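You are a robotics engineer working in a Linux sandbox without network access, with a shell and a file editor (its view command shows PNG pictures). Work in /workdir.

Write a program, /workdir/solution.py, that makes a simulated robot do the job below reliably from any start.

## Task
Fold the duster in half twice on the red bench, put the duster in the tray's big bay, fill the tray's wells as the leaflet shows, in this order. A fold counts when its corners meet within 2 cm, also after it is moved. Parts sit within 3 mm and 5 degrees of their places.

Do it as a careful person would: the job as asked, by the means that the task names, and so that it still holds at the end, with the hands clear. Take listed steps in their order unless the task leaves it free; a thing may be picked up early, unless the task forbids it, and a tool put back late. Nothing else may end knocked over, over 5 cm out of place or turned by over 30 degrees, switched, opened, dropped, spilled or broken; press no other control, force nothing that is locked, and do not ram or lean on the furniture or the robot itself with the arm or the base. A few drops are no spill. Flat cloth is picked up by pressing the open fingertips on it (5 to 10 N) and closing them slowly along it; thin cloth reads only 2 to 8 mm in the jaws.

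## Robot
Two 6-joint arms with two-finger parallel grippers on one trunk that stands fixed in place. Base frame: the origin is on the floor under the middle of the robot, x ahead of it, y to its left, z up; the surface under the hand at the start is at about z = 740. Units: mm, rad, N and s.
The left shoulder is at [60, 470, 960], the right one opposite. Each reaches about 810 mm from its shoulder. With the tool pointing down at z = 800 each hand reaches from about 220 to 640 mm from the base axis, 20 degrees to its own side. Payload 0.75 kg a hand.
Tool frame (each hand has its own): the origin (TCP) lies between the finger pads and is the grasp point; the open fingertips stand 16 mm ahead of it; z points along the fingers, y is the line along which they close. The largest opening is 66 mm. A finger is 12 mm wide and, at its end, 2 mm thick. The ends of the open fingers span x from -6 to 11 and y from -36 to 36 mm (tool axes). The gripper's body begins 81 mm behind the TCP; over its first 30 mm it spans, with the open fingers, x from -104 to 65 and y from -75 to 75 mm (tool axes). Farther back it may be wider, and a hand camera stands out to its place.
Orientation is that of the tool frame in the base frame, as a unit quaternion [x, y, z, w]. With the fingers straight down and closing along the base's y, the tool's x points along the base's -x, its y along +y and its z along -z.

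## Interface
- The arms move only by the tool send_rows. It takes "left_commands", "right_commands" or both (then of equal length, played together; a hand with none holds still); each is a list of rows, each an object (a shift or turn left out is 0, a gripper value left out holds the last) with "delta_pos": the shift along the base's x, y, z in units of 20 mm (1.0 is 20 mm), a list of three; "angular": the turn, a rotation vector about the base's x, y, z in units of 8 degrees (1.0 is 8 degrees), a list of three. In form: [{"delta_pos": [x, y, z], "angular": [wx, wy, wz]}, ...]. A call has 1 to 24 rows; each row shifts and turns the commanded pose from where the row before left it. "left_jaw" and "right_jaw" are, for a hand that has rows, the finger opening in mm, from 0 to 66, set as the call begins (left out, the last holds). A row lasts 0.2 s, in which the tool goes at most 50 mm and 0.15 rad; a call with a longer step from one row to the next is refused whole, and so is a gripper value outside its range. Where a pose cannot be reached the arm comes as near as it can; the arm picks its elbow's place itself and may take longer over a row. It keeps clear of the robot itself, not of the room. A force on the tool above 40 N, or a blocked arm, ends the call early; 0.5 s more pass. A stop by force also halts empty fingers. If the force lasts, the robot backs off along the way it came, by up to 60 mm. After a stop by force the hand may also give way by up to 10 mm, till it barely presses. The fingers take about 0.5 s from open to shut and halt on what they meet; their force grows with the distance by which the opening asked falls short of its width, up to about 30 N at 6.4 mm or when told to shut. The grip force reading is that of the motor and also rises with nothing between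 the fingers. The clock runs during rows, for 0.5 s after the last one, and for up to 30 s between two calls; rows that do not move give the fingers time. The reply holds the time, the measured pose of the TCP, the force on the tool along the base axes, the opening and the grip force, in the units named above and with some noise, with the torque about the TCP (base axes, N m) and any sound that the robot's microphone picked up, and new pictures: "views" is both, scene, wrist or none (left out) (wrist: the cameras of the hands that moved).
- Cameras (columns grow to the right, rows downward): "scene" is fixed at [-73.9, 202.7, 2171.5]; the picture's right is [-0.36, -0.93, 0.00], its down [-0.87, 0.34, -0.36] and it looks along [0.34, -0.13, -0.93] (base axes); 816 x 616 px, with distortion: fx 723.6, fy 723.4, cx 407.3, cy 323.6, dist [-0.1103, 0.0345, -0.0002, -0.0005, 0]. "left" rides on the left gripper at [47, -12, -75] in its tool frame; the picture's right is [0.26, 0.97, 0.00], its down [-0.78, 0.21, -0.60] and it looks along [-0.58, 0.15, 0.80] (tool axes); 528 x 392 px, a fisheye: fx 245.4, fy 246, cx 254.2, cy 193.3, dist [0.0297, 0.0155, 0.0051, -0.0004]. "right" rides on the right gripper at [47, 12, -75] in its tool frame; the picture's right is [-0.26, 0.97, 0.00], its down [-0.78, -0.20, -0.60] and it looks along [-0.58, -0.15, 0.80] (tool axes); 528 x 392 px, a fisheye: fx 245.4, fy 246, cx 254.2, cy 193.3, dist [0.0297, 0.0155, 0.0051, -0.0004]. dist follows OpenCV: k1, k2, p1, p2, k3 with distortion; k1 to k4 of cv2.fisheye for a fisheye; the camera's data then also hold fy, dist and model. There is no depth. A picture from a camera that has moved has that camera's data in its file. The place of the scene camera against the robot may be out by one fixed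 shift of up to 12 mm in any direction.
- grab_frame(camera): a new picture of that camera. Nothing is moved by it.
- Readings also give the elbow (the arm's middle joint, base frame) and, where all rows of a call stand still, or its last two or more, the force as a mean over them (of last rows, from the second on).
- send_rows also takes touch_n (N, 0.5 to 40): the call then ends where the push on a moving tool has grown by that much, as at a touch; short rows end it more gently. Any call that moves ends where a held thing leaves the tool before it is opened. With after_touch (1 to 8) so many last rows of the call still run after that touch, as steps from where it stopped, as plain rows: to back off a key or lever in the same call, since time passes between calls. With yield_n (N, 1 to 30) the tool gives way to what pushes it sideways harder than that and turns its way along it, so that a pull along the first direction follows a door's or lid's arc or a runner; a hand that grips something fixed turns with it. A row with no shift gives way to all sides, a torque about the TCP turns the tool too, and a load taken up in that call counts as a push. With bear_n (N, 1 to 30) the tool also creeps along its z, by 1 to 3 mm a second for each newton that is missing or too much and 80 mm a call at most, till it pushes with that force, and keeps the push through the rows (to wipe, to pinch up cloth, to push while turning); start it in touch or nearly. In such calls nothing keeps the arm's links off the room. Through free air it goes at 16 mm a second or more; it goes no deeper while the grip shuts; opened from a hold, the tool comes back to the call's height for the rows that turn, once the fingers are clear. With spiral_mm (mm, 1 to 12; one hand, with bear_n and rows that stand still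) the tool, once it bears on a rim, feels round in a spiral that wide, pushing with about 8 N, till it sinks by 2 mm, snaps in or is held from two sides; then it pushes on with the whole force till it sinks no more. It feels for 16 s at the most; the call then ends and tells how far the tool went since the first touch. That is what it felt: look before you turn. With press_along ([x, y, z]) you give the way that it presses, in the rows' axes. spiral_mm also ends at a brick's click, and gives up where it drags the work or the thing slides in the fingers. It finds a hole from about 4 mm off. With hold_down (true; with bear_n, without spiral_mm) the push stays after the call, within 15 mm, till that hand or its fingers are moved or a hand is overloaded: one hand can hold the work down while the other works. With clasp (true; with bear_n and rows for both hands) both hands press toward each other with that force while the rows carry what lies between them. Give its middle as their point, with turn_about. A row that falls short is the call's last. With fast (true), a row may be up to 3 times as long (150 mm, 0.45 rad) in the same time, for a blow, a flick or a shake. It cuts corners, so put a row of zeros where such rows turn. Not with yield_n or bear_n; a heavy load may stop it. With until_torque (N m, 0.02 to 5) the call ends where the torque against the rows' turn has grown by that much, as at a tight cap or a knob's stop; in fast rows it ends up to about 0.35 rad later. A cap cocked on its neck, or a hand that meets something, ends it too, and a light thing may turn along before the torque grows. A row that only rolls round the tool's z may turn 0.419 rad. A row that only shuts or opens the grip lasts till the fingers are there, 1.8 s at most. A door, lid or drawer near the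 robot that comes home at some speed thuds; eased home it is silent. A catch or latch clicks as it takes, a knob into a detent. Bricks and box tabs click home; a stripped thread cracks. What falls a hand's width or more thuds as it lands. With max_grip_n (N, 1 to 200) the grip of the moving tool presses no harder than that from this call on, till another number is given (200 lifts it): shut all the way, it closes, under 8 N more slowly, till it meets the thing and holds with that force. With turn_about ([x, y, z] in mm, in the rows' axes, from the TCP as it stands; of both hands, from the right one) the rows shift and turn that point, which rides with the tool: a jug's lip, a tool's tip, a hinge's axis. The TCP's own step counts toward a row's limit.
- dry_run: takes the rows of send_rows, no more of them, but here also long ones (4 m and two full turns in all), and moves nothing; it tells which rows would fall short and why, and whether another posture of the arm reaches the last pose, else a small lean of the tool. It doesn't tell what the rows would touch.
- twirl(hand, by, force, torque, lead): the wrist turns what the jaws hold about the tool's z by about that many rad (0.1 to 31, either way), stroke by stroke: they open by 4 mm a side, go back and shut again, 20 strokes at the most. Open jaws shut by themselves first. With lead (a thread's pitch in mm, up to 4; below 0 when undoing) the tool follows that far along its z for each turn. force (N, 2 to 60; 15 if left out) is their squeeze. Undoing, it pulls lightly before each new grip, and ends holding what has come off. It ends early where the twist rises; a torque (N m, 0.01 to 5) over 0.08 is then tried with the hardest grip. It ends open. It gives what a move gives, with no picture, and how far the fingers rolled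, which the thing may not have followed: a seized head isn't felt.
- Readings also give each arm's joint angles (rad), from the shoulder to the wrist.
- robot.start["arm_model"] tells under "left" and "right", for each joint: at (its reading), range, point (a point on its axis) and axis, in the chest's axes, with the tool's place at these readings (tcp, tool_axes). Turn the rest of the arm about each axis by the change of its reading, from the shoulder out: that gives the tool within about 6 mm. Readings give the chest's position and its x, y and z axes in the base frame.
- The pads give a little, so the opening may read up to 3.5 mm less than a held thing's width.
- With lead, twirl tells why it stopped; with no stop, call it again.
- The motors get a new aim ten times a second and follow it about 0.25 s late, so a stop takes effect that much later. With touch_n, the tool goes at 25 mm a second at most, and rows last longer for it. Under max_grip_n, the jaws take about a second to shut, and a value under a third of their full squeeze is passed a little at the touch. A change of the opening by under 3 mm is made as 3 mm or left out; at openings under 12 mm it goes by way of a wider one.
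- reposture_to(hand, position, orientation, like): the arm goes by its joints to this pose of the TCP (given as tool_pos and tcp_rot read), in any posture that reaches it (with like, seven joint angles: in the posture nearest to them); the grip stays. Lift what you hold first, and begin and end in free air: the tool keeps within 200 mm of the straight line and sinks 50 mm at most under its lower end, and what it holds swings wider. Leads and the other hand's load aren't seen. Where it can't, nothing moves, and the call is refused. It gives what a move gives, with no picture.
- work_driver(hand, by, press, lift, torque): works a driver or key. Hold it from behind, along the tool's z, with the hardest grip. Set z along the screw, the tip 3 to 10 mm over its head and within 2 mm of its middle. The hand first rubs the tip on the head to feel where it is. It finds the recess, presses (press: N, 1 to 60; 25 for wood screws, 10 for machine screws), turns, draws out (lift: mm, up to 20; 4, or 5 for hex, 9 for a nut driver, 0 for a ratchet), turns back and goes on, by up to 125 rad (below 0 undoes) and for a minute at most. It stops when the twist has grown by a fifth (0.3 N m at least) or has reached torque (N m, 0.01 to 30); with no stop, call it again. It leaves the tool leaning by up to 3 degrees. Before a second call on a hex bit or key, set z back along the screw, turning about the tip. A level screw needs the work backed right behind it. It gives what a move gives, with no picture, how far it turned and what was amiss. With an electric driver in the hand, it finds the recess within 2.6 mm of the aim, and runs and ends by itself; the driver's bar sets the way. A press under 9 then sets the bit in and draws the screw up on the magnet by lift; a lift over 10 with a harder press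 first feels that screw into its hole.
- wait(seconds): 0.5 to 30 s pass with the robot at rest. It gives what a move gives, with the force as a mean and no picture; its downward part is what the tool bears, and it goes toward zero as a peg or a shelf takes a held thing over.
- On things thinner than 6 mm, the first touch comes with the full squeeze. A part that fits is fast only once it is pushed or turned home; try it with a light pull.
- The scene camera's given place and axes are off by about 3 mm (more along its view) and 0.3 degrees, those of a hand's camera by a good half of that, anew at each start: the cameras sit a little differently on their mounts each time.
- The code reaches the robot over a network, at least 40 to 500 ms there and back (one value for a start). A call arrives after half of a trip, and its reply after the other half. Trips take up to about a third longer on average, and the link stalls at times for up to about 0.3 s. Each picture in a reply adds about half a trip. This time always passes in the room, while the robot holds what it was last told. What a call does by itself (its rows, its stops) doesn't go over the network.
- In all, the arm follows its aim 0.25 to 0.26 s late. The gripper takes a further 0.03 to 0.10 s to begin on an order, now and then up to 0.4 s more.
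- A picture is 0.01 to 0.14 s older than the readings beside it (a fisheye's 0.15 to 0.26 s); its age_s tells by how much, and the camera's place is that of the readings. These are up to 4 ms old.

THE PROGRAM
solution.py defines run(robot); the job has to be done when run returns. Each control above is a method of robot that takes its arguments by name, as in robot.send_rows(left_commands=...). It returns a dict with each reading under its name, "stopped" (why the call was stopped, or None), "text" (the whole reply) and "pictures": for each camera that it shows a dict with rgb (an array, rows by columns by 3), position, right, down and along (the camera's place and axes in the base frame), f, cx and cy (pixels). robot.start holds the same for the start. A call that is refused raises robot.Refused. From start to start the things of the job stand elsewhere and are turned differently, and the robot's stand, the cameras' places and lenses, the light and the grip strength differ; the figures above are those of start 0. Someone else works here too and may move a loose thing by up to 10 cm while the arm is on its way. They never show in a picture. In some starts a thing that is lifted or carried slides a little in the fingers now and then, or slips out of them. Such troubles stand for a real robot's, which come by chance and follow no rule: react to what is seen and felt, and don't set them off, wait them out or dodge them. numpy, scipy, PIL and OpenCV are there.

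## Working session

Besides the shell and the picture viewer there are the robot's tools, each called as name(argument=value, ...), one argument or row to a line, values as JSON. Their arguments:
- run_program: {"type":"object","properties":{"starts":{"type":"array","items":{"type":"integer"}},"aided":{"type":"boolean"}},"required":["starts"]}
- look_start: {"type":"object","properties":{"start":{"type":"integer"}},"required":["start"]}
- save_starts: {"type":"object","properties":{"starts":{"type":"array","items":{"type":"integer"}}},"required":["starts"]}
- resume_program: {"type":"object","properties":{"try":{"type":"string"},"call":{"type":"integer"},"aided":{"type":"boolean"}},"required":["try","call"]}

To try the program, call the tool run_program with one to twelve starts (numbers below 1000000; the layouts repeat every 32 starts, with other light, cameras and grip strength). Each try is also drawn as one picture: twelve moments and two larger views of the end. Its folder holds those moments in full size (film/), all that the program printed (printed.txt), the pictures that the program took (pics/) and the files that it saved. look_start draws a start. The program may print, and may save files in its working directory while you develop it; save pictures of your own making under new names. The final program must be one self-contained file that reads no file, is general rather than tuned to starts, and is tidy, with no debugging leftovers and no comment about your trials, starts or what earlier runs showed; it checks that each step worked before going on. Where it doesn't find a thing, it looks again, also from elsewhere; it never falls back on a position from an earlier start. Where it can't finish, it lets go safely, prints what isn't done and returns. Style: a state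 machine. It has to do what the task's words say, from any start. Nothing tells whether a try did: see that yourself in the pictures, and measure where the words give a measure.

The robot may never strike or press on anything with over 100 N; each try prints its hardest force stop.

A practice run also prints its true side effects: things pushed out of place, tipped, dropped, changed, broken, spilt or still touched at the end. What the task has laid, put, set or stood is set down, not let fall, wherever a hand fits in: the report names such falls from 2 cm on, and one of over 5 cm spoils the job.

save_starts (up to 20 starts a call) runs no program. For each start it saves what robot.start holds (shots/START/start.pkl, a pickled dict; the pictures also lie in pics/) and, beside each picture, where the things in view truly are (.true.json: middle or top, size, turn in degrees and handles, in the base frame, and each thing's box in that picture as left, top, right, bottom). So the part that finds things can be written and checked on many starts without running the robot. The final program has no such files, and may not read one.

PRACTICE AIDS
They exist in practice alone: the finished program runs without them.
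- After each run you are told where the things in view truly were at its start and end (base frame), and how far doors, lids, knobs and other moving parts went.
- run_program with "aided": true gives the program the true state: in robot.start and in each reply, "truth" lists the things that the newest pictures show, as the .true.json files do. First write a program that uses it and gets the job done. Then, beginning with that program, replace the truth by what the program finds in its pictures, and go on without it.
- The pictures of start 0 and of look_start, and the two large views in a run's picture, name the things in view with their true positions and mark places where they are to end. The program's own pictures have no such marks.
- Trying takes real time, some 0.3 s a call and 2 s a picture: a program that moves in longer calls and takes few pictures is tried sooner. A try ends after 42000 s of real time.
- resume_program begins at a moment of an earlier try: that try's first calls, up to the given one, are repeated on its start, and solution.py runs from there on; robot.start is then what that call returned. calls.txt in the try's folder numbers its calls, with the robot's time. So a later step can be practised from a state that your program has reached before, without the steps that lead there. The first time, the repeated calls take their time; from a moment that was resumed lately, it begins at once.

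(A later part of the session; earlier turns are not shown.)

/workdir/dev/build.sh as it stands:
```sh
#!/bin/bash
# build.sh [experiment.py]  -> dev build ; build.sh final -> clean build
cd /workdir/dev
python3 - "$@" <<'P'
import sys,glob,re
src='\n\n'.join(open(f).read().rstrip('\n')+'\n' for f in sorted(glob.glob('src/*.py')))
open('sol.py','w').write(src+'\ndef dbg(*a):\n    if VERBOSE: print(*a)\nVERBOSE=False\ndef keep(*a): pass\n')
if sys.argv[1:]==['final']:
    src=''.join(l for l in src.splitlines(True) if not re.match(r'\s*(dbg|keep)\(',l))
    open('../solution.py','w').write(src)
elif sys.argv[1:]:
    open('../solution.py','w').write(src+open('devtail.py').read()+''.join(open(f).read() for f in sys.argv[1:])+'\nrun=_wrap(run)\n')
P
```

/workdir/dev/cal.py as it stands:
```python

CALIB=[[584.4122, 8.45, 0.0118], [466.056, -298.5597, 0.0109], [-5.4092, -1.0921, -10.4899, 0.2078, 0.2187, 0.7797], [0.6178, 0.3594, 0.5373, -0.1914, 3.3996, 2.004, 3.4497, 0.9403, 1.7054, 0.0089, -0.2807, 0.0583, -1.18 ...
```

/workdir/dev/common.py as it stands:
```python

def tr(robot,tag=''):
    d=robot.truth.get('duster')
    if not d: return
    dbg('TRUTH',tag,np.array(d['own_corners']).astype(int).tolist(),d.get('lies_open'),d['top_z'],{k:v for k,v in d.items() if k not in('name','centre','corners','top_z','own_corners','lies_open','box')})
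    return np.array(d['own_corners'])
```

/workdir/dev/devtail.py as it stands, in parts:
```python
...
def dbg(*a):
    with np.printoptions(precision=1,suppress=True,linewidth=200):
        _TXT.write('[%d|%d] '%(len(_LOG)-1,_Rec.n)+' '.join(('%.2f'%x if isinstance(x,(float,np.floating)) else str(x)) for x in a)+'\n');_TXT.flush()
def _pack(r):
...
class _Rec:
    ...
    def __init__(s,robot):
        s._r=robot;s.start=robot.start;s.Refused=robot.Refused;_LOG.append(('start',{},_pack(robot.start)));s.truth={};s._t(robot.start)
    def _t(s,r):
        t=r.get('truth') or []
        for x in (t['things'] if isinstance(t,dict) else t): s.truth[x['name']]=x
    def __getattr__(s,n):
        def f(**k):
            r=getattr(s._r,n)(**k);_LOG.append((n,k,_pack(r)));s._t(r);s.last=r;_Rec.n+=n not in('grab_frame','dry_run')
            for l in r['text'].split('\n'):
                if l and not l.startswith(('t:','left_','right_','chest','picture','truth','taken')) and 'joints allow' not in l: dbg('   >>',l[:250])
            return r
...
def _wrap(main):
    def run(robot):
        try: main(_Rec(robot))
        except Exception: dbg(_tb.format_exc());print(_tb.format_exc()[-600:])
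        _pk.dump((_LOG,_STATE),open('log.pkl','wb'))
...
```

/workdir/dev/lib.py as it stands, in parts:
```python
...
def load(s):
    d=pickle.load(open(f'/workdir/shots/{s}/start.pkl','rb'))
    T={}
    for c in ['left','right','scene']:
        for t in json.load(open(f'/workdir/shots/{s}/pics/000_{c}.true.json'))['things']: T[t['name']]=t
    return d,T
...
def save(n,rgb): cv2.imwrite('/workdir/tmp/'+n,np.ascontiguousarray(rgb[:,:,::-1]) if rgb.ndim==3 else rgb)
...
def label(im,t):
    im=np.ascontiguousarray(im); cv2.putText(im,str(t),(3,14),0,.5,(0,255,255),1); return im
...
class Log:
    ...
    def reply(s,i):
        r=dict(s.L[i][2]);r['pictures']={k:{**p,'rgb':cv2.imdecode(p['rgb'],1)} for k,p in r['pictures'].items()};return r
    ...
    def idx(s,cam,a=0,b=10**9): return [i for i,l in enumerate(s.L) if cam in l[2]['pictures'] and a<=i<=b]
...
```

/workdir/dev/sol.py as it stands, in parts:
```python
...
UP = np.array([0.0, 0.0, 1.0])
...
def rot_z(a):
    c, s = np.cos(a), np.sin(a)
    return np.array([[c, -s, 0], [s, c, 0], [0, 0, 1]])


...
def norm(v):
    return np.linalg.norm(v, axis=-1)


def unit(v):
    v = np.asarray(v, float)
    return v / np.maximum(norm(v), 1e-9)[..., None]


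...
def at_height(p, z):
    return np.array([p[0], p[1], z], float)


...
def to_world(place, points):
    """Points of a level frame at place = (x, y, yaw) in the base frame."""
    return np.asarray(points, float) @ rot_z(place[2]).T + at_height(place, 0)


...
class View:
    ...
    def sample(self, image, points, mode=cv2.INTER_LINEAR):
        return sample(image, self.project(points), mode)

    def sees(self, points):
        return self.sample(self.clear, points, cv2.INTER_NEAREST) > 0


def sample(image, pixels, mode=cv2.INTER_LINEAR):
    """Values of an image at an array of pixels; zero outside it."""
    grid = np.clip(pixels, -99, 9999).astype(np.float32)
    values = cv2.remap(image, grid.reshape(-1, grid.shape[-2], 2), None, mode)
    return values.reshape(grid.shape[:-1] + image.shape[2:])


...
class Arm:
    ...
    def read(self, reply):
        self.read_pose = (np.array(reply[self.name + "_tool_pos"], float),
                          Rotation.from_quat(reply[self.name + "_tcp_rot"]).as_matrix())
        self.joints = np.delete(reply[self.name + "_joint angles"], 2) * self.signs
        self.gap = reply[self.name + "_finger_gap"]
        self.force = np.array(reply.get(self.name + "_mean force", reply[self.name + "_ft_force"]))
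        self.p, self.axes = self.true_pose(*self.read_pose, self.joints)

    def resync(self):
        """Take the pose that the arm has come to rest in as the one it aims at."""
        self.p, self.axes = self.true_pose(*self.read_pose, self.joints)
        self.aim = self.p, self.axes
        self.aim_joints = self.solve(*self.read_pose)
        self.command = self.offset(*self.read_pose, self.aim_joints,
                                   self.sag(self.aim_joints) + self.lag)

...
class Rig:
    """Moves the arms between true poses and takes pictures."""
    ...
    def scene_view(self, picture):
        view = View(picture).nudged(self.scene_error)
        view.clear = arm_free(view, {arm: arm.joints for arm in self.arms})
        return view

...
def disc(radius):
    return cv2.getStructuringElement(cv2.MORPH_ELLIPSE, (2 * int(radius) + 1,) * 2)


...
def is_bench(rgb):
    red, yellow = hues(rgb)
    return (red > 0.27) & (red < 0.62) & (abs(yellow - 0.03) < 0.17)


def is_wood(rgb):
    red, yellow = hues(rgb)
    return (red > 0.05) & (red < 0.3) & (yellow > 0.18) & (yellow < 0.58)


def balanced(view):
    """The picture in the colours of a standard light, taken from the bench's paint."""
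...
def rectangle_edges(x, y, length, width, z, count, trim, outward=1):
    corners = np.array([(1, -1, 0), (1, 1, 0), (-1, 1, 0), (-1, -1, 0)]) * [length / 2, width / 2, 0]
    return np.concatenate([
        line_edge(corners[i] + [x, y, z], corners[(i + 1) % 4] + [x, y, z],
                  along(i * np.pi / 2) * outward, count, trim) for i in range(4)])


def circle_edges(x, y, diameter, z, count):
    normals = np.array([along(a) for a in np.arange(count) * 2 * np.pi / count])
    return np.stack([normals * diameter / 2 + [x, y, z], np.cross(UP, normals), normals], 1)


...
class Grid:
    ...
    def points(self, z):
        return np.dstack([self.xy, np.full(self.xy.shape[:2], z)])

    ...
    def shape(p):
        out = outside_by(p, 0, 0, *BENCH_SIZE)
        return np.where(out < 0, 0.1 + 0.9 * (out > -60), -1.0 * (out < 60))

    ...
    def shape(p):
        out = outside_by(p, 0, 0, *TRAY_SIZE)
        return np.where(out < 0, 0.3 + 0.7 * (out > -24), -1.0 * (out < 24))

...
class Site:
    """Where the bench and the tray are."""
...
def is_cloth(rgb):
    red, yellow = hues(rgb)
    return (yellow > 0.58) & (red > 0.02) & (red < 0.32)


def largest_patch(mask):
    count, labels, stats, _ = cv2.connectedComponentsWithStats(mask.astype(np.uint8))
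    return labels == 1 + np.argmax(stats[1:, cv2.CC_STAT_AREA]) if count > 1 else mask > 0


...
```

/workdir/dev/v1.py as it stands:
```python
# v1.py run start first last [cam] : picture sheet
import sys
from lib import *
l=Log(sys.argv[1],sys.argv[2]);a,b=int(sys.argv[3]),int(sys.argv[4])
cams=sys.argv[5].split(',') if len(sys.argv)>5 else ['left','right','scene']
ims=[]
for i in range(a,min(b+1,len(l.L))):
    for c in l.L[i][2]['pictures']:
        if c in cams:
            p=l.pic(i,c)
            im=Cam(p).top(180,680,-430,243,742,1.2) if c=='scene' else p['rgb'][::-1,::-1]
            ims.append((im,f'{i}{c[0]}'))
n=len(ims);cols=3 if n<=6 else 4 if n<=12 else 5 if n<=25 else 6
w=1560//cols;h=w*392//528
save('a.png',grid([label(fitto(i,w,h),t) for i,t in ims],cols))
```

resume_program(
  try="010_start1",
  call=103,
  aided=true,
)

```text
start 1: the program ran to its end; ended at 171 s after 0 calls; force stops 0; side effects: none; picture: runs/011_start1/film.png
truly, at the start (base frame, mm): duster middle [446.0, 19.0, 756.0], its own corners [[381.0, 109.0, 741.0], [427.0, 23.0, 740.0], [535.0, -111.0, 741.0], [404.0, 47.0, 755.0]], 25% lying open; red bench top [590.0, 0.0, 740.0], turned -90.0 degrees; tray's big bay top [531.0, -305.0, 748.0], turned -90.0 degrees; oil bottle middle [349.0, 535.0, 785.0], turned -66.0 degrees; beeswax tin middle [296.0, 302.0, 758.0], turned 84.0 degrees; soap bottle middle [503.0, 524.0, 785.0], turned -138.0 degrees; black filler stick middle [569.0, 447.0, 768.0], turned 129.0 degrees; red filler stick middle [766.0, 416.0, 768.0], turned 10.0 degrees; cream filler stick middle [461.0, 318.0, 768.0], turned -81.0 degrees; cork rubber middle [309.0, 435.0, 765.0], turned -19.0 degrees; wooden kit tray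 middle [468.0, -305.0, 756.0], turned -90.0 degrees
truly, at the end (base frame, mm): duster middle [447.0, -16.0, 743.0], its own corners [[598.0, 129.0, 750.0], [589.0, -158.0, 757.0], [294.0, -149.0, 741.0], [311.0, 135.0, 741.0]], 84% lying open; red bench top [590.0, 0.0, 740.0], turned -90.0 degrees; tray's big bay top [531.0, -305.0, 748.0], turned -90.0 degrees; oil bottle middle [349.0, 535.0, 785.0], turned -66.0 degrees; beeswax tin middle [296.0, 302.0, 758.0], turned 84.0 degrees; soap bottle middle [503.0, 524.0, 785.0], turned -138.0 degrees; black filler stick middle [569.0, 447.0, 768.0], turned 129.0 degrees; red filler stick middle [766.0, 416.0, 768.0], turned 10.0 degrees; cream filler stick middle [461.0, 318.0, 768.0], turned -81.0 degrees; cork rubber middle [309.0, 435.0, 765.0], turned -19.0 degrees; wooden kit tray middle [468.0, -305.0, 756.0], turned -90.0 degrees
ion.py", line 1007, in run
    try: main(_Rec(robot))
         ~~~~^^^^^^^^^^^^^
  File "solution.py", line 1053, in run
    g=Rig(robot);L,R=g.arms
  File "solution.py", line 369, in __init__
    self.left, self.right = (Arm(name, robot.start) for name in HANDS)
    ^^^^^^^^^^^^^^^^^^^^^
  File "solution.py", line 369, in <genexpr>
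    self.left, self.right = (Arm(name, robot.start) for name in HANDS)
                             ~~~^^^^^^^^^^^^^^^^^^^
  File "solution.py", line 218, in __init__
    view = View(start["pictures"][name])
                ~~~~~~~~~~~~~~~~~^^^^^^
KeyError: 'left'
```

```bash
cd /workdir/dev; ls ../runs | tail -2; cut -c1-250 ../runs/011*/log.txt; python3 v1.py 11 1 6 100
```

```text
010_start26
011_start1
[0|0] Traceback (most recent call last):
  File "solution.py", line 1007, in run
    try: main(_Rec(robot))
         ~~~~^^^^^^^^^^^^^
  File "solution.py", line 1053, in run
    g=Rig(robot);L,R=g.arms
  File "solution.py", line 369, in __init__
    self.left, self.right = (Arm(name, robot.start) for name in HANDS)
    ^^^^^^^^^^^^^^^^^^^^^
  File "solution.py", line 369, in <genexpr>
    self.left, self.right = (Arm(name, robot.start) for name in HANDS)
                             ~~~^^^^^^^^^^^^^^^^^^^
  File "solution.py", line 218, in __init__
    view = View(start["pictures"][name])
                ~~~~~~~~~~~~~~~~~^^^^^^
KeyError: 'left'
Traceback (most recent call last):
  File "/workdir/dev/v1.py", line 15, in <module>
    save('a.png',grid([label(fitto(i,w,h),t) for i,t in ims],cols))
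                 ~~~~^^^^^^^^^^^^^^^^^^^^^^^^^^^^^^^^^^^^^^^^^^^^^
  File "/workdir/dev/lib.py", line 42, in grid
    return np.vstack([np.hstack(ims[i:i+n]) for i in range(0,len(ims),n)])
           ~~~~~~~~~^^^^^^^^^^^^^^^^^^^^^^^^^^^^^^^^^^^^^^^^^^^^^^^^^^^^^^
ValueError: need at least one array to concatenate
```

View /workdir/tmp/a.png

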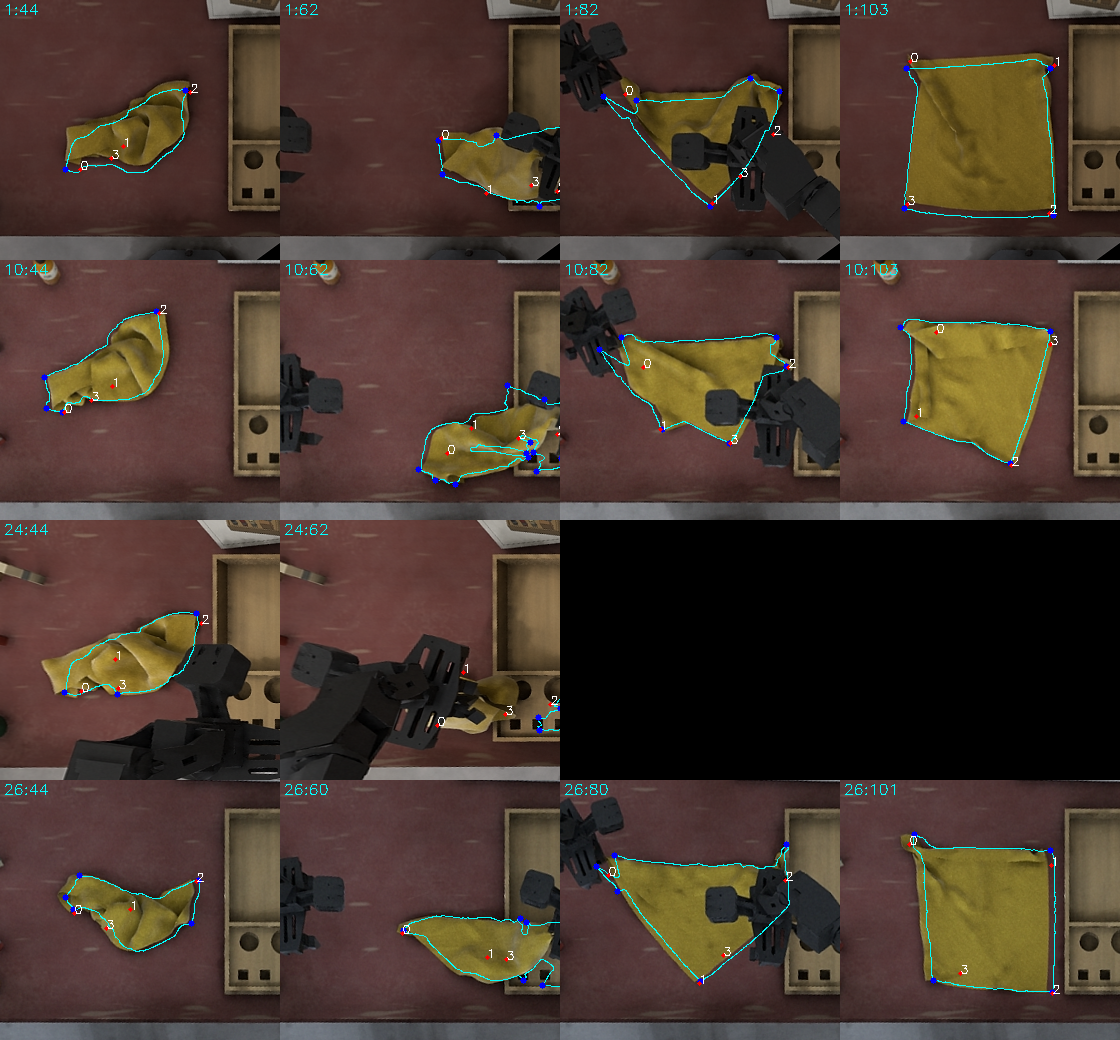

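```bash
cd /workdir/dev && python3 - <<'E'
s=open('devtail.py').read()
s=s.replace("s._r=robot;s.start=robot.start;","s._r=robot;s.start=robot.start\n        for c in ('left','right','scene'):\n            if c not in s.start['pictures']: s.start['pictures'][c]=robot.grab_frame(camera=c)['pictures'][c];_Rec.n+=1\n        ")
s=s.replace("_Rec.n+=n not in('grab_frame','dry_run')","_Rec.n+=1").replace("'[%d|%d] '%(len(_LOG)-1,_Rec.n)","'[%d] '%(len(_LOG)-1)").replace("print(_tb.format_exc()[-600:])","print(_tb.format_exc()[-100:])")
open('devtail.py','w').write(s)
E
./build.sh common.py cal.py cl.py exp5.py; rm ../tmp/a.png
```

```text
(no output)
```

resume_program(
  try="010_start1",
  call=103,
  aided=true,
)

```text
start 1: the program ran to its end; ended at 225 s after 38 calls; force stops 1, the hardest at 40 N; side effects: none; picture: runs/012_start1/film.png
truly, at the start (base frame, mm): duster middle [446.0, 19.0, 756.0], its own corners [[381.0, 109.0, 741.0], [427.0, 23.0, 740.0], [535.0, -111.0, 741.0], [404.0, 47.0, 755.0]], 25% lying open; red bench top [590.0, 0.0, 740.0], turned -90.0 degrees; tray's big bay top [531.0, -305.0, 748.0], turned -90.0 degrees; oil bottle middle [349.0, 535.0, 785.0], turned -66.0 degrees; beeswax tin middle [296.0, 302.0, 758.0], turned 84.0 degrees; soap bottle middle [503.0, 524.0, 785.0], turned -138.0 degrees; black filler stick middle [569.0, 447.0, 768.0], turned 129.0 degrees; red filler stick middle [766.0, 416.0, 768.0], turned 10.0 degrees; cream filler stick middle [461.0, 318.0, 768.0], turned -81.0 degrees; cork rubber middle [309.0, 435.0, 765.0], turned -19.0 degrees; wooden kit tray middle [468.0, -305.0, 756.0], turned -90.0 degrees
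truly, at the end (base frame, mm): duster middle [393.0, -44.0, 743.0], its own corners [[319.0, 110.0, 746.0], [328.0, -198.0, 750.0], [332.0, -175.0, 742.0], [298.0, 99.0, 745.0]], 48% lying open; red bench top [590.0, 0.0, 740.0], turned -90.0 degrees; tray's big bay top [537.0, -318.0, 748.0], turned -89.0 degrees; oil bottle middle [349.0, 535.0, 785.0], turned -66.0 degrees; beeswax tin middle [296.0, 302.0, 758.0], turned 84.0 degrees; soap bottle middle [503.0, 524.0, 785.0], turned -138.0 degrees; black filler stick middle [569.0, 447.0, 768.0], turned 129.0 degrees; red filler stick middle [766.0, 416.0, 768.0], turned 10.0 degrees; cream filler stick middle [461.0, 318.0, 768.0], turned -81.0 degrees; cork rubber middle [309.0, 435.0, 765.0], turned -19.0 degrees; wooden kit tray middle [474.0, -319.0, 756.0], turned -89.0 degrees
```

```bash
cd /workdir/dev; cut -c1-250 ../runs/012*/log.txt; python3 v1.py 12 1 6 100
```

```text
[5] TRUTH see [[598, 129, 750], [589, -158, 757], [294, -149, 741], [311, 135, 741]] 0.84 759.00 {}
[5] area 0.94 [(array([ 287.4, -155.4]), 90), (array([ 583.3, -150.4]), 87), (array([582.7, 135. ]), 52), (array([304.2, 141.4]), 99)]
[5] [(np.float64(-52.5), array([ 0., -0.,  0.])), (np.float64(45.0), array([ 0., -0.,  0.]))]
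[11] pinch [(array([ 2.5, -7.1, -1.2]), array([-2.6,  1.6, 11.5]), 1.7), (array([5.7, 3.6, 0.5]), array([ 0.2, -1.6, 19.8]), 1.9)]
[14] gaps [1.4, 1.9]
[17] TRUTH hang [[192, 119, 778], [254, -180, 797], [207, -153, 1074], [206, 135, 1075]] 0.12 1078.00 {}
[18] TRUTH low [[182, 124, 668], [237, -177, 682], [205, -152, 960], [204, 136, 964]] 0.12 965.00 {}
[21] TRUTH laid [[306, 109, 748], [330, -188, 754], [576, -154, 797], [569, 131, 799]] 0.82 801.00 {}
[24] TRUTH over [[321, 110, 748], [327, -188, 756], [348, -186, 790], [326, 105, 794]] 0.46 796.00 {}
[25] TRUTH down [[319, 108, 746], [328, -191, 756], [340, -183, 763], [313, 109, 758]] 0.45 767.00 {}
[28]    >> left hand out of reach, approached as far as the arm can: row 1 (row 1: the arm can't take that pose from this posture; short by 0.0 mm and 0.087 rad)
[28]    >> stops so far: 1, the hardest at 40 N
[28]    >> stopped in row 1 (right hand): the force on the tool passed its limit at 40 N (the readings are from after the stop); the commanded pose is now the measured one
[29]    >> stops so far: 1, the hardest at 40 N
[32]    >> stops so far: 1, the hardest at 40 N
[35]    >> stops so far: 1, the hardest at 40 N
[36] TRUTH see [[319, 110, 746], [328, -198, 750], [332, -175, 742], [298, 99, 745]] 0.48 762.00 {}
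[36] area 0.56 [(array([ 333.8, -208.2]), 39), (array([ 362.9, -201.8]), 161), (array([ 435.8, -217.2]), 145), (array([ 457.8, -202.2]), 49), (array([ 477.3, -179.1]), 90), (array([450.4, 126.9]), 87), (array([291.1,  99.9]), 125)]
```

View /workdir/tmp/a.png

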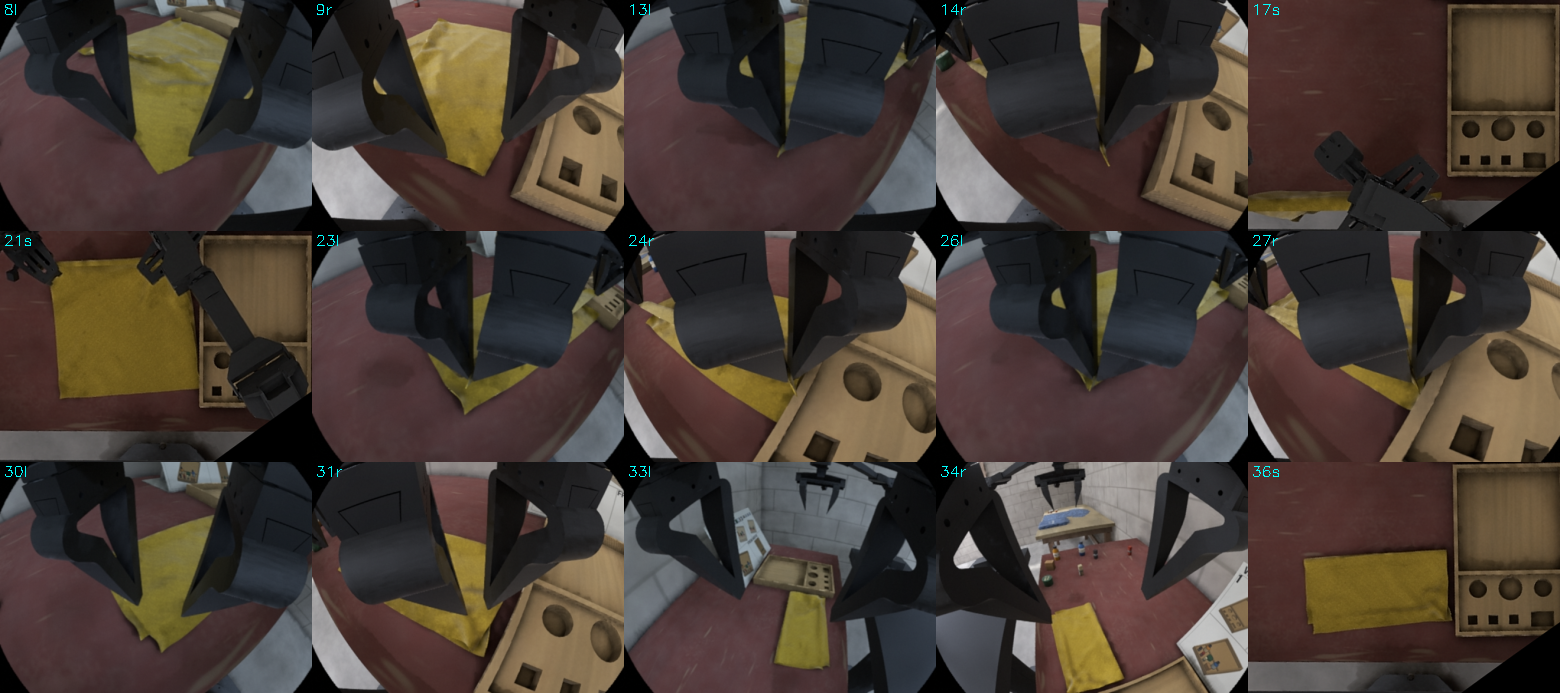

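```bash
cd /workdir/dev && cat >> lib.py <<'E'
class Off:
    "offline rig with the calibration of a run"
    def __init__(s,n,st,cal=None):
        import sol,types
        s.l=l=Log(n,st);c=[x for x in (Log(cal,st) if cal else l).S if x[2]=='calib'][-1][3:]
        s.rig=g=sol.Rig(types.SimpleNamespace(start=l.reply(0)))
        g.scene_error=np.array(c[2])
        for a,e in zip(g.arms,c[3:]): a.error=np.array(e)
        s.site=sol.Site(np.array(c[0]),np.array(c[1]))
    def at(s,i):
        while 'left_tool_pos' not in s.l.L[i][2]: i-=1
        for a in s.rig.arms: a.read(s.l.L[i][2]);a.resync()
    def view(s,i):
        s.at(i);c,p=next(iter(s.l.reply(i)['pictures'].items()))
        return s.rig.scene_view(p) if c=='scene' else getattr(s.rig,c).view(p)
E
cat > h1.py <<'E'
from lib import *
import sol
xs,ys,zs=np.arange(-170,110,4.),np.arange(-110,110,4.),np.arange(-240,30,4.)
P=np.stack(np.meshgrid(xs,ys,zs,indexing='ij'),-1);free=np.zeros(P.shape[:3]);seen=free.copy()
for n,st in((10,1),(10,10),(10,26),(9,28),(8,12)):
    o=Off(n,st)
    for i in range(1,len(o.l.L)):
        if len(o.l.L[i][2]['pictures'])!=1: continue
        v=o.view(i);c=next(iter(o.l.L[i][2]['pictures']))
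        rgb=cv2.GaussianBlur(sol.balanced(v),(0,0),.7)
        bg=sol.is_bench(rgb)&(rgb[...,0]>50)|sol.is_wood(rgb)&(rgb[...,0]>90)|(rgb.min(2)>(120 if c=='scene' else 85))
        for a in o.rig.arms:
            if a.name==c: continue
            W=a.p+P@a.axes.T;s=v.sees(W);seen+=s;free+=s&(v.sample(bg.astype(np.uint8),W,cv2.INTER_NEAREST)>0)
occ=1-np.clip(free/np.maximum(seen,1)*6,0,1)
def pic(m,a,b):
    im=cv2.cvtColor(cv2.resize((m*255).astype(np.uint8),None,fx=7,fy=7,interpolation=cv2.INTER_LINEAR),cv2.COLOR_GRAY2RGB)
    for t in range(-240,120,40):
        u=int((t-a[0]+2)*7/4);cv2.line(im,(u,0),(u,999),(255,0,0));cv2.putText(im,str(t),(u,10),0,.35,(0,255,0))
        u=int((t-b[0]+2)*7/4);cv2.line(im,(0,u),(999,u),(255,0,0));cv2.putText(im,str(t),(0,u),0,.35,(0,255,0))
    return np.pad(im,((0,490-len(im)),(0,5),(0,0)))
save('a.png',np.hstack([pic(occ.max(1).T,xs,zs),pic(occ.max(0).T,ys,zs),pic(occ[:,:,12:].max(2).T,xs,ys)]))
E
./build.sh; python3 h1.py
```

```text
(no output)
```

View /workdir/tmp/a.png

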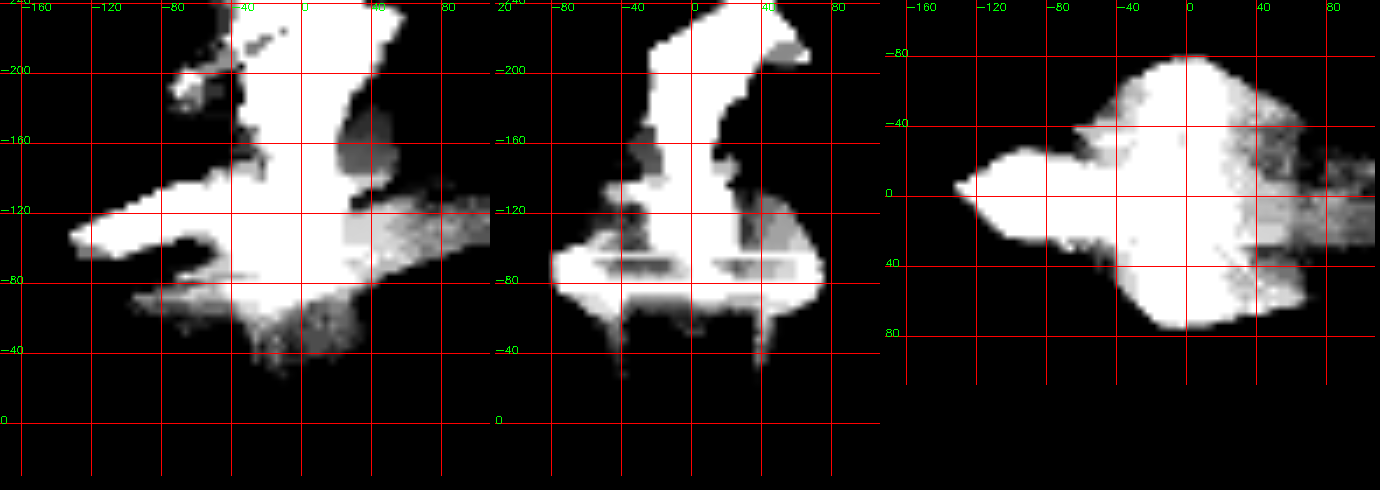

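```bash
cd /workdir/dev && cat > p1.py <<'E'
from lib import *
import sol
C={n:[] for n in sol.WELLS}
for n,st in((10,1),(10,10),(10,26),(9,28),(8,12),(10,24)):
    o=Off(n,st);_,T=load(st);off=np.r_[o.site.tray[:2]-T['wooden kit tray']['centre'][:2],0]
    for i in o.l.idx('left',1):
        v=o.view(i)
        for name in C:
            if name not in T: continue
            c=np.array(T[name]['centre'])+off;d=c-v.position;side=sol.unit(np.cross(d,sol.UP));up=sol.unit(np.cross(side,d))
            if v.sees(np.array([c+side*a*30+up*b*45 for a in(-1,1) for b in(-1,1)])).all():
                el=np.arcsin(-d[2]/sol.norm(d))
                W=c+np.arange(-110,110)[None,:,None]*side/3+np.arange(165,-165,-1)[:,None,None]*up/3
                C[name].append((sol.norm(d)/np.cos(el)**1.5,st,label(v.sample(np.clip(sol.balanced(v),0,255).astype(np.uint8),W,cv2.INTER_CUBIC),f'{st}:{i} el{el*57.3:.0f} d{sol.norm(d):.0f}')))
rows=[]
for name in C:
    L=sorted(C[name],key=lambda x:x[0]);seen=set();r=[]
    for _,st,im in L:
        if st not in seen: seen.add(st);r.append(im)
    rows.append(np.vstack(r[:3]))
save('a.png',np.hstack(rows))
E
python3 p1.py
```

```text
(no output)
```

View /workdir/tmp/a.png

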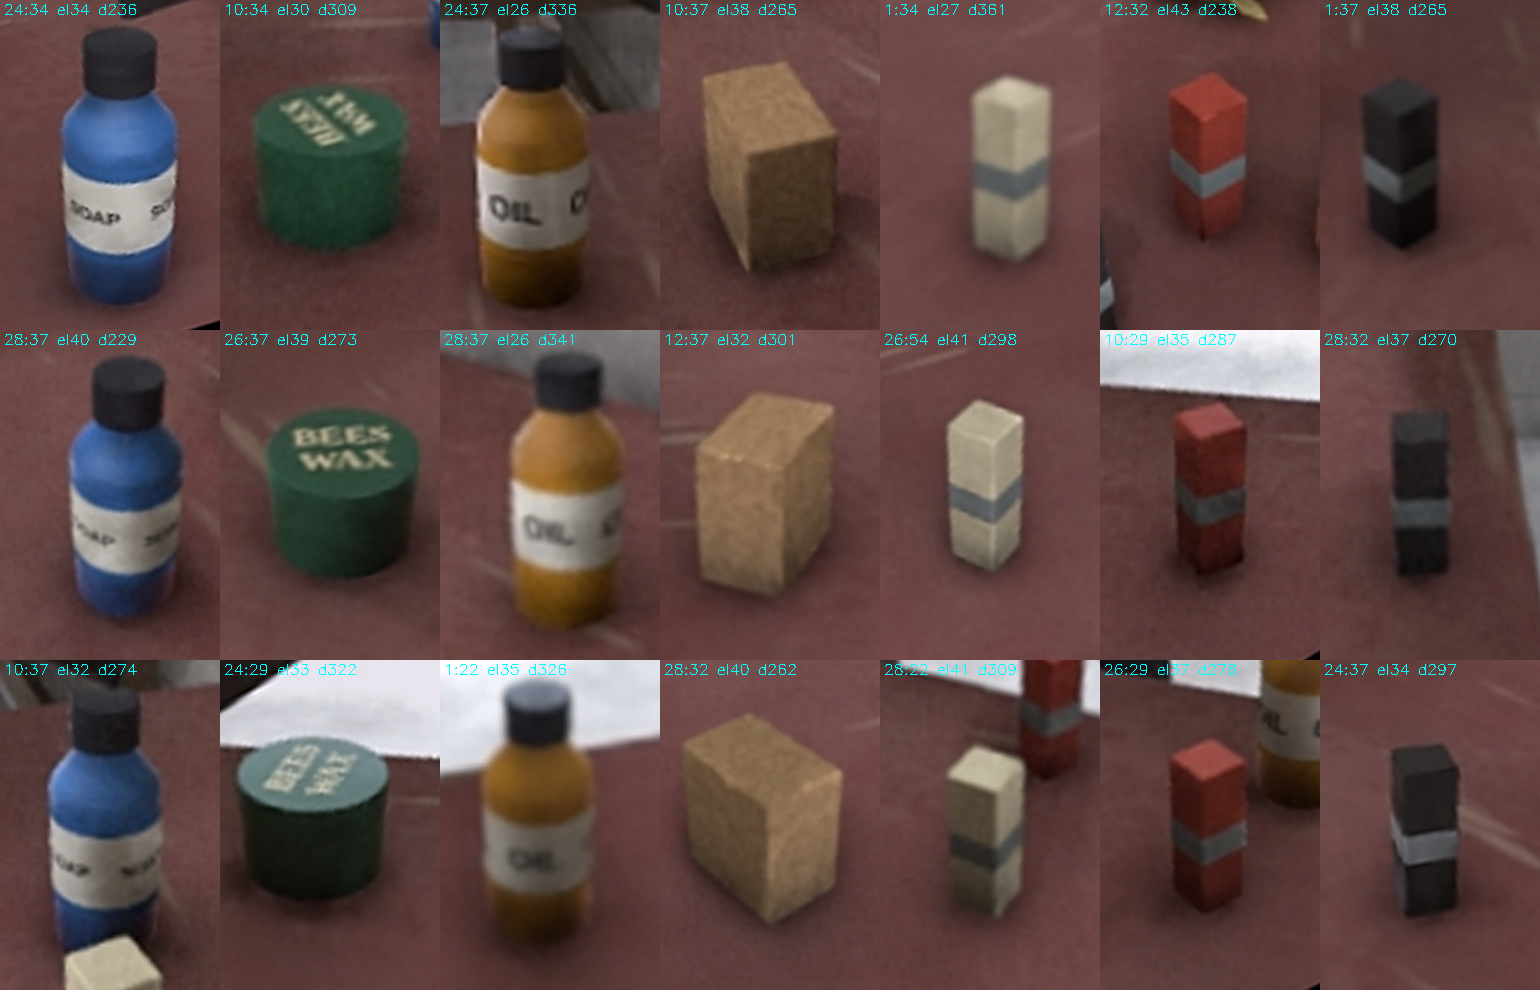

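```bash
cd /workdir/dev && cat > src/50_shapes.py <<'E'
# ---------------------------------------------------------------- the parts' looks

class Shape:
    """A part as it stands on the origin: round (one size) or square (two sizes), made of
    bands (top, share of the full size at the top, colour)."""

    def __init__(self, size, *bands):
        self.size, self.height, self.colour = size, bands[-1][0], bands[0][2]
        self.round = len(size) == 1
        self.period = 0 if self.round else np.pi / 2 if size[0] == size[1] else np.pi
        if self.round:
            rim = circle_edges(0, 0, *size, 0, 16)
            ring = circle_edges(0, 0, *size, 0, 48)[:, 0]
        else:
            rim = rectangle_edges(0, 0, *size, 0, 4, 2)
            ring = rectangle_edges(0, 0, *size, 0, 1, 0)[:, 0]
        self.radius = norm(ring).max()
        skin, self.pieces, bottom, below = [], [[ring]], 0, 1
        for top, share, colour in bands:
            count = max(1, round((top - bottom) / 8))
            for part in (np.arange(count) + 0.5) / count:
                skin += [(p * (below + (share - below) * part) + UP * (bottom + (top - bottom) * part),
                          unit(normal + UP * (below - share) * 1.5), colour) for p, _, normal in rim]
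            if below < 1:
                self.pieces.append([ring * below + UP * bottom])
            self.pieces[-1].append(ring * share + UP * top)
            bottom, below = top, share
        for p in np.r_[rim[::2, 0] * 0.85, rim[1::4, 0] * 0.45]:
            skin += [(p, -UP, self.colour), (p * below + UP * bottom, UP, bands[-1][2])]
        self.points, self.normals, self.colours = (np.array(column) for column in zip(*skin))
        self.pieces = [np.concatenate(piece) for piece in self.pieces]


def bottle(colour):
    return Shape((36,), (19, 1, colour), (45, 1, "label"), (62, 1, colour), (75, 0.58, colour),
                 (90, 0.58, "black"))


def stick(colour):
    return Shape((18, 18), (23, 1, colour), (33, 1, "band"), (56, 1, colour))


SHAPES = {
    "soap bottle": bottle("blue"),
    "oil bottle": bottle("orange"),
    "beeswax tin": Shape((48,), (36, 1, "green")),
    "cork rubber": Shape((30, 46), (50, 1, "cork")),
    "cream filler stick": stick("cream"),
    "red filler stick": stick("red"),
    "black filler stick": stick("black"),
}
E
./build.sh; cat > p2.py <<'E'
from lib import *
import sol,collections,sys
D=collections.defaultdict(list);ims=[]
def feat(rgb):
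    l=np.log(rgb+6);return np.stack([l[...,0]-l[...,1],l[...,1]-l[...,2],l.max(-1)],-1)
for n,st in((10,1),(10,10),(10,26),(9,28),(8,12),(10,24)):
    o=Off(n,st);_,T=load(st);off=np.r_[o.site.tray[:2]-T['wooden kit tray']['centre'][:2],0]
    if st==1: print({k:v['size'] for k,v in T.items() if k in sol.SHAPES})
    for i in o.l.idx('left',1,40)+o.l.idx('right',1,40):
        v=o.view(i);im=cv2.GaussianBlur(sol.balanced(v),(0,0),.8)
        g=cv2.morphologyEx(np.log(im+6),cv2.MORPH_GRADIENT,sol.disc(1)).max(2)
        for name,S in sol.SHAPES.items():
            if name not in T: continue
            R=sol.rot_z((T[name]['yaw']+90)*sol.DEG);W=S.points@R.T+sol.at_height(np.array(T[name]['centre'])+off,740)
            ok=((sol.unit(v.position-W)*(S.normals@R.T)).sum(1)>.45)&v.sees(W)&(sol.norm(W-v.position)<400)&(v.sample(g,W)<.15)
            for c,f in zip(S.colours[ok],feat(v.sample(im,W))[ok]): D[c].append(f)
        r=np.random.RandomState(i)
        for c,W in(('bench',sol.to_world(o.site.bench,np.c_[r.uniform(-340,200,60),r.uniform(0,640,60),[740]*60])),('wood',sol.to_world(o.site.tray,np.c_[r.uniform(-160,160,60),r.uniform(-100,100,60),[764]*60]))):
            D[c]+=list(feat(v.sample(im,W))[v.sees(W)&(sol.norm(W-v.position)<500)])
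        m=sol.largest_patch(sol.is_cloth(im)&(v.clear>0))
        if m.sum()>3000: D['cloth']+=list(feat(im[m][::50]))
for c,F in D.items():
    F=np.array(F);print('%-7s'%c,len(F),*np.percentile(F,[4,16,50,84,96],axis=0).T)
E
python3 p2.py
```

```text
{'oil bottle': [36.0, 36.0, 90.0], 'beeswax tin': [50.0, 50.0, 36.0], 'soap bottle': [36.0, 36.0, 90.0], 'black filler stick': [18.0, 18.0, 56.0], 'red filler stick': [18.0, 18.0, 56.0], 'cream filler stick': [18.0, 18.0, 56.0], 'cork rubber': [46.0, 30.0, 50.0]}
green   236 [-0.57 -0.52 -0.36 -0.17 -0.05] [0.05 0.14 0.24 0.29 0.31] [3.34 3.54 4.17 4.59 4.94]
cream   349 [0.03 0.04 0.06 0.15 0.4 ] [0.02 0.12 0.14 0.18 0.22] [4.28 4.49 5.02 5.31 5.38]
bench   1452 [0.11 0.35 0.4  0.42 0.44] [-0.    0.01  0.02  0.05  0.61] [4.39 4.56 4.67 4.76 5.05]
wood    2475 [0.11 0.13 0.14 0.17 0.19] [0.22 0.24 0.27 0.3  0.35] [4.14 4.7  5.1  5.29 5.43]
blue    207 [-0.53 -0.49 -0.4   0.05  0.35] [-0.48 -0.46 -0.42 -0.02  0.09] [4.17 4.41 4.74 5.13 5.25]
black   480 [-0.05 -0.03  0.06  0.34  0.4 ] [-0.13 -0.1  -0.05  0.02  0.04] [3.23 3.57 4.09 4.48 4.67]
orange  220 [0.02 0.29 0.36 0.4  0.5 ] [-0.01  0.08  0.8   1.02  1.13] [3.89 4.49 4.86 5.26 5.32]
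cork    318 [0.21 0.21 0.23 0.27 0.4 ] [0.02 0.25 0.28 0.31 0.35] [4.13 4.39 4.96 5.09 5.15]
cloth   4502 [0.12 0.13 0.15 0.17 0.19] [0.58 0.66 0.82 0.92 1.  ] [4.42 4.76 5.06 5.19 5.27]
label   132 [0.01 0.02 0.05 0.1  0.4 ] [0.01 0.03 0.05 0.1  0.15] [4.38 4.54 4.89 5.22 5.3 ]
band    96 [-0.05 -0.03  0.01  0.09  0.39] [-0.04 -0.02  0.01  0.05  0.14] [3.85 3.96 4.36 4.64 4.78]
red     367 [0.45 0.7  0.8  0.86 0.9 ] [0.02 0.09 0.14 0.19 0.22] [4.1  4.3  4.84 5.04 5.07]
```

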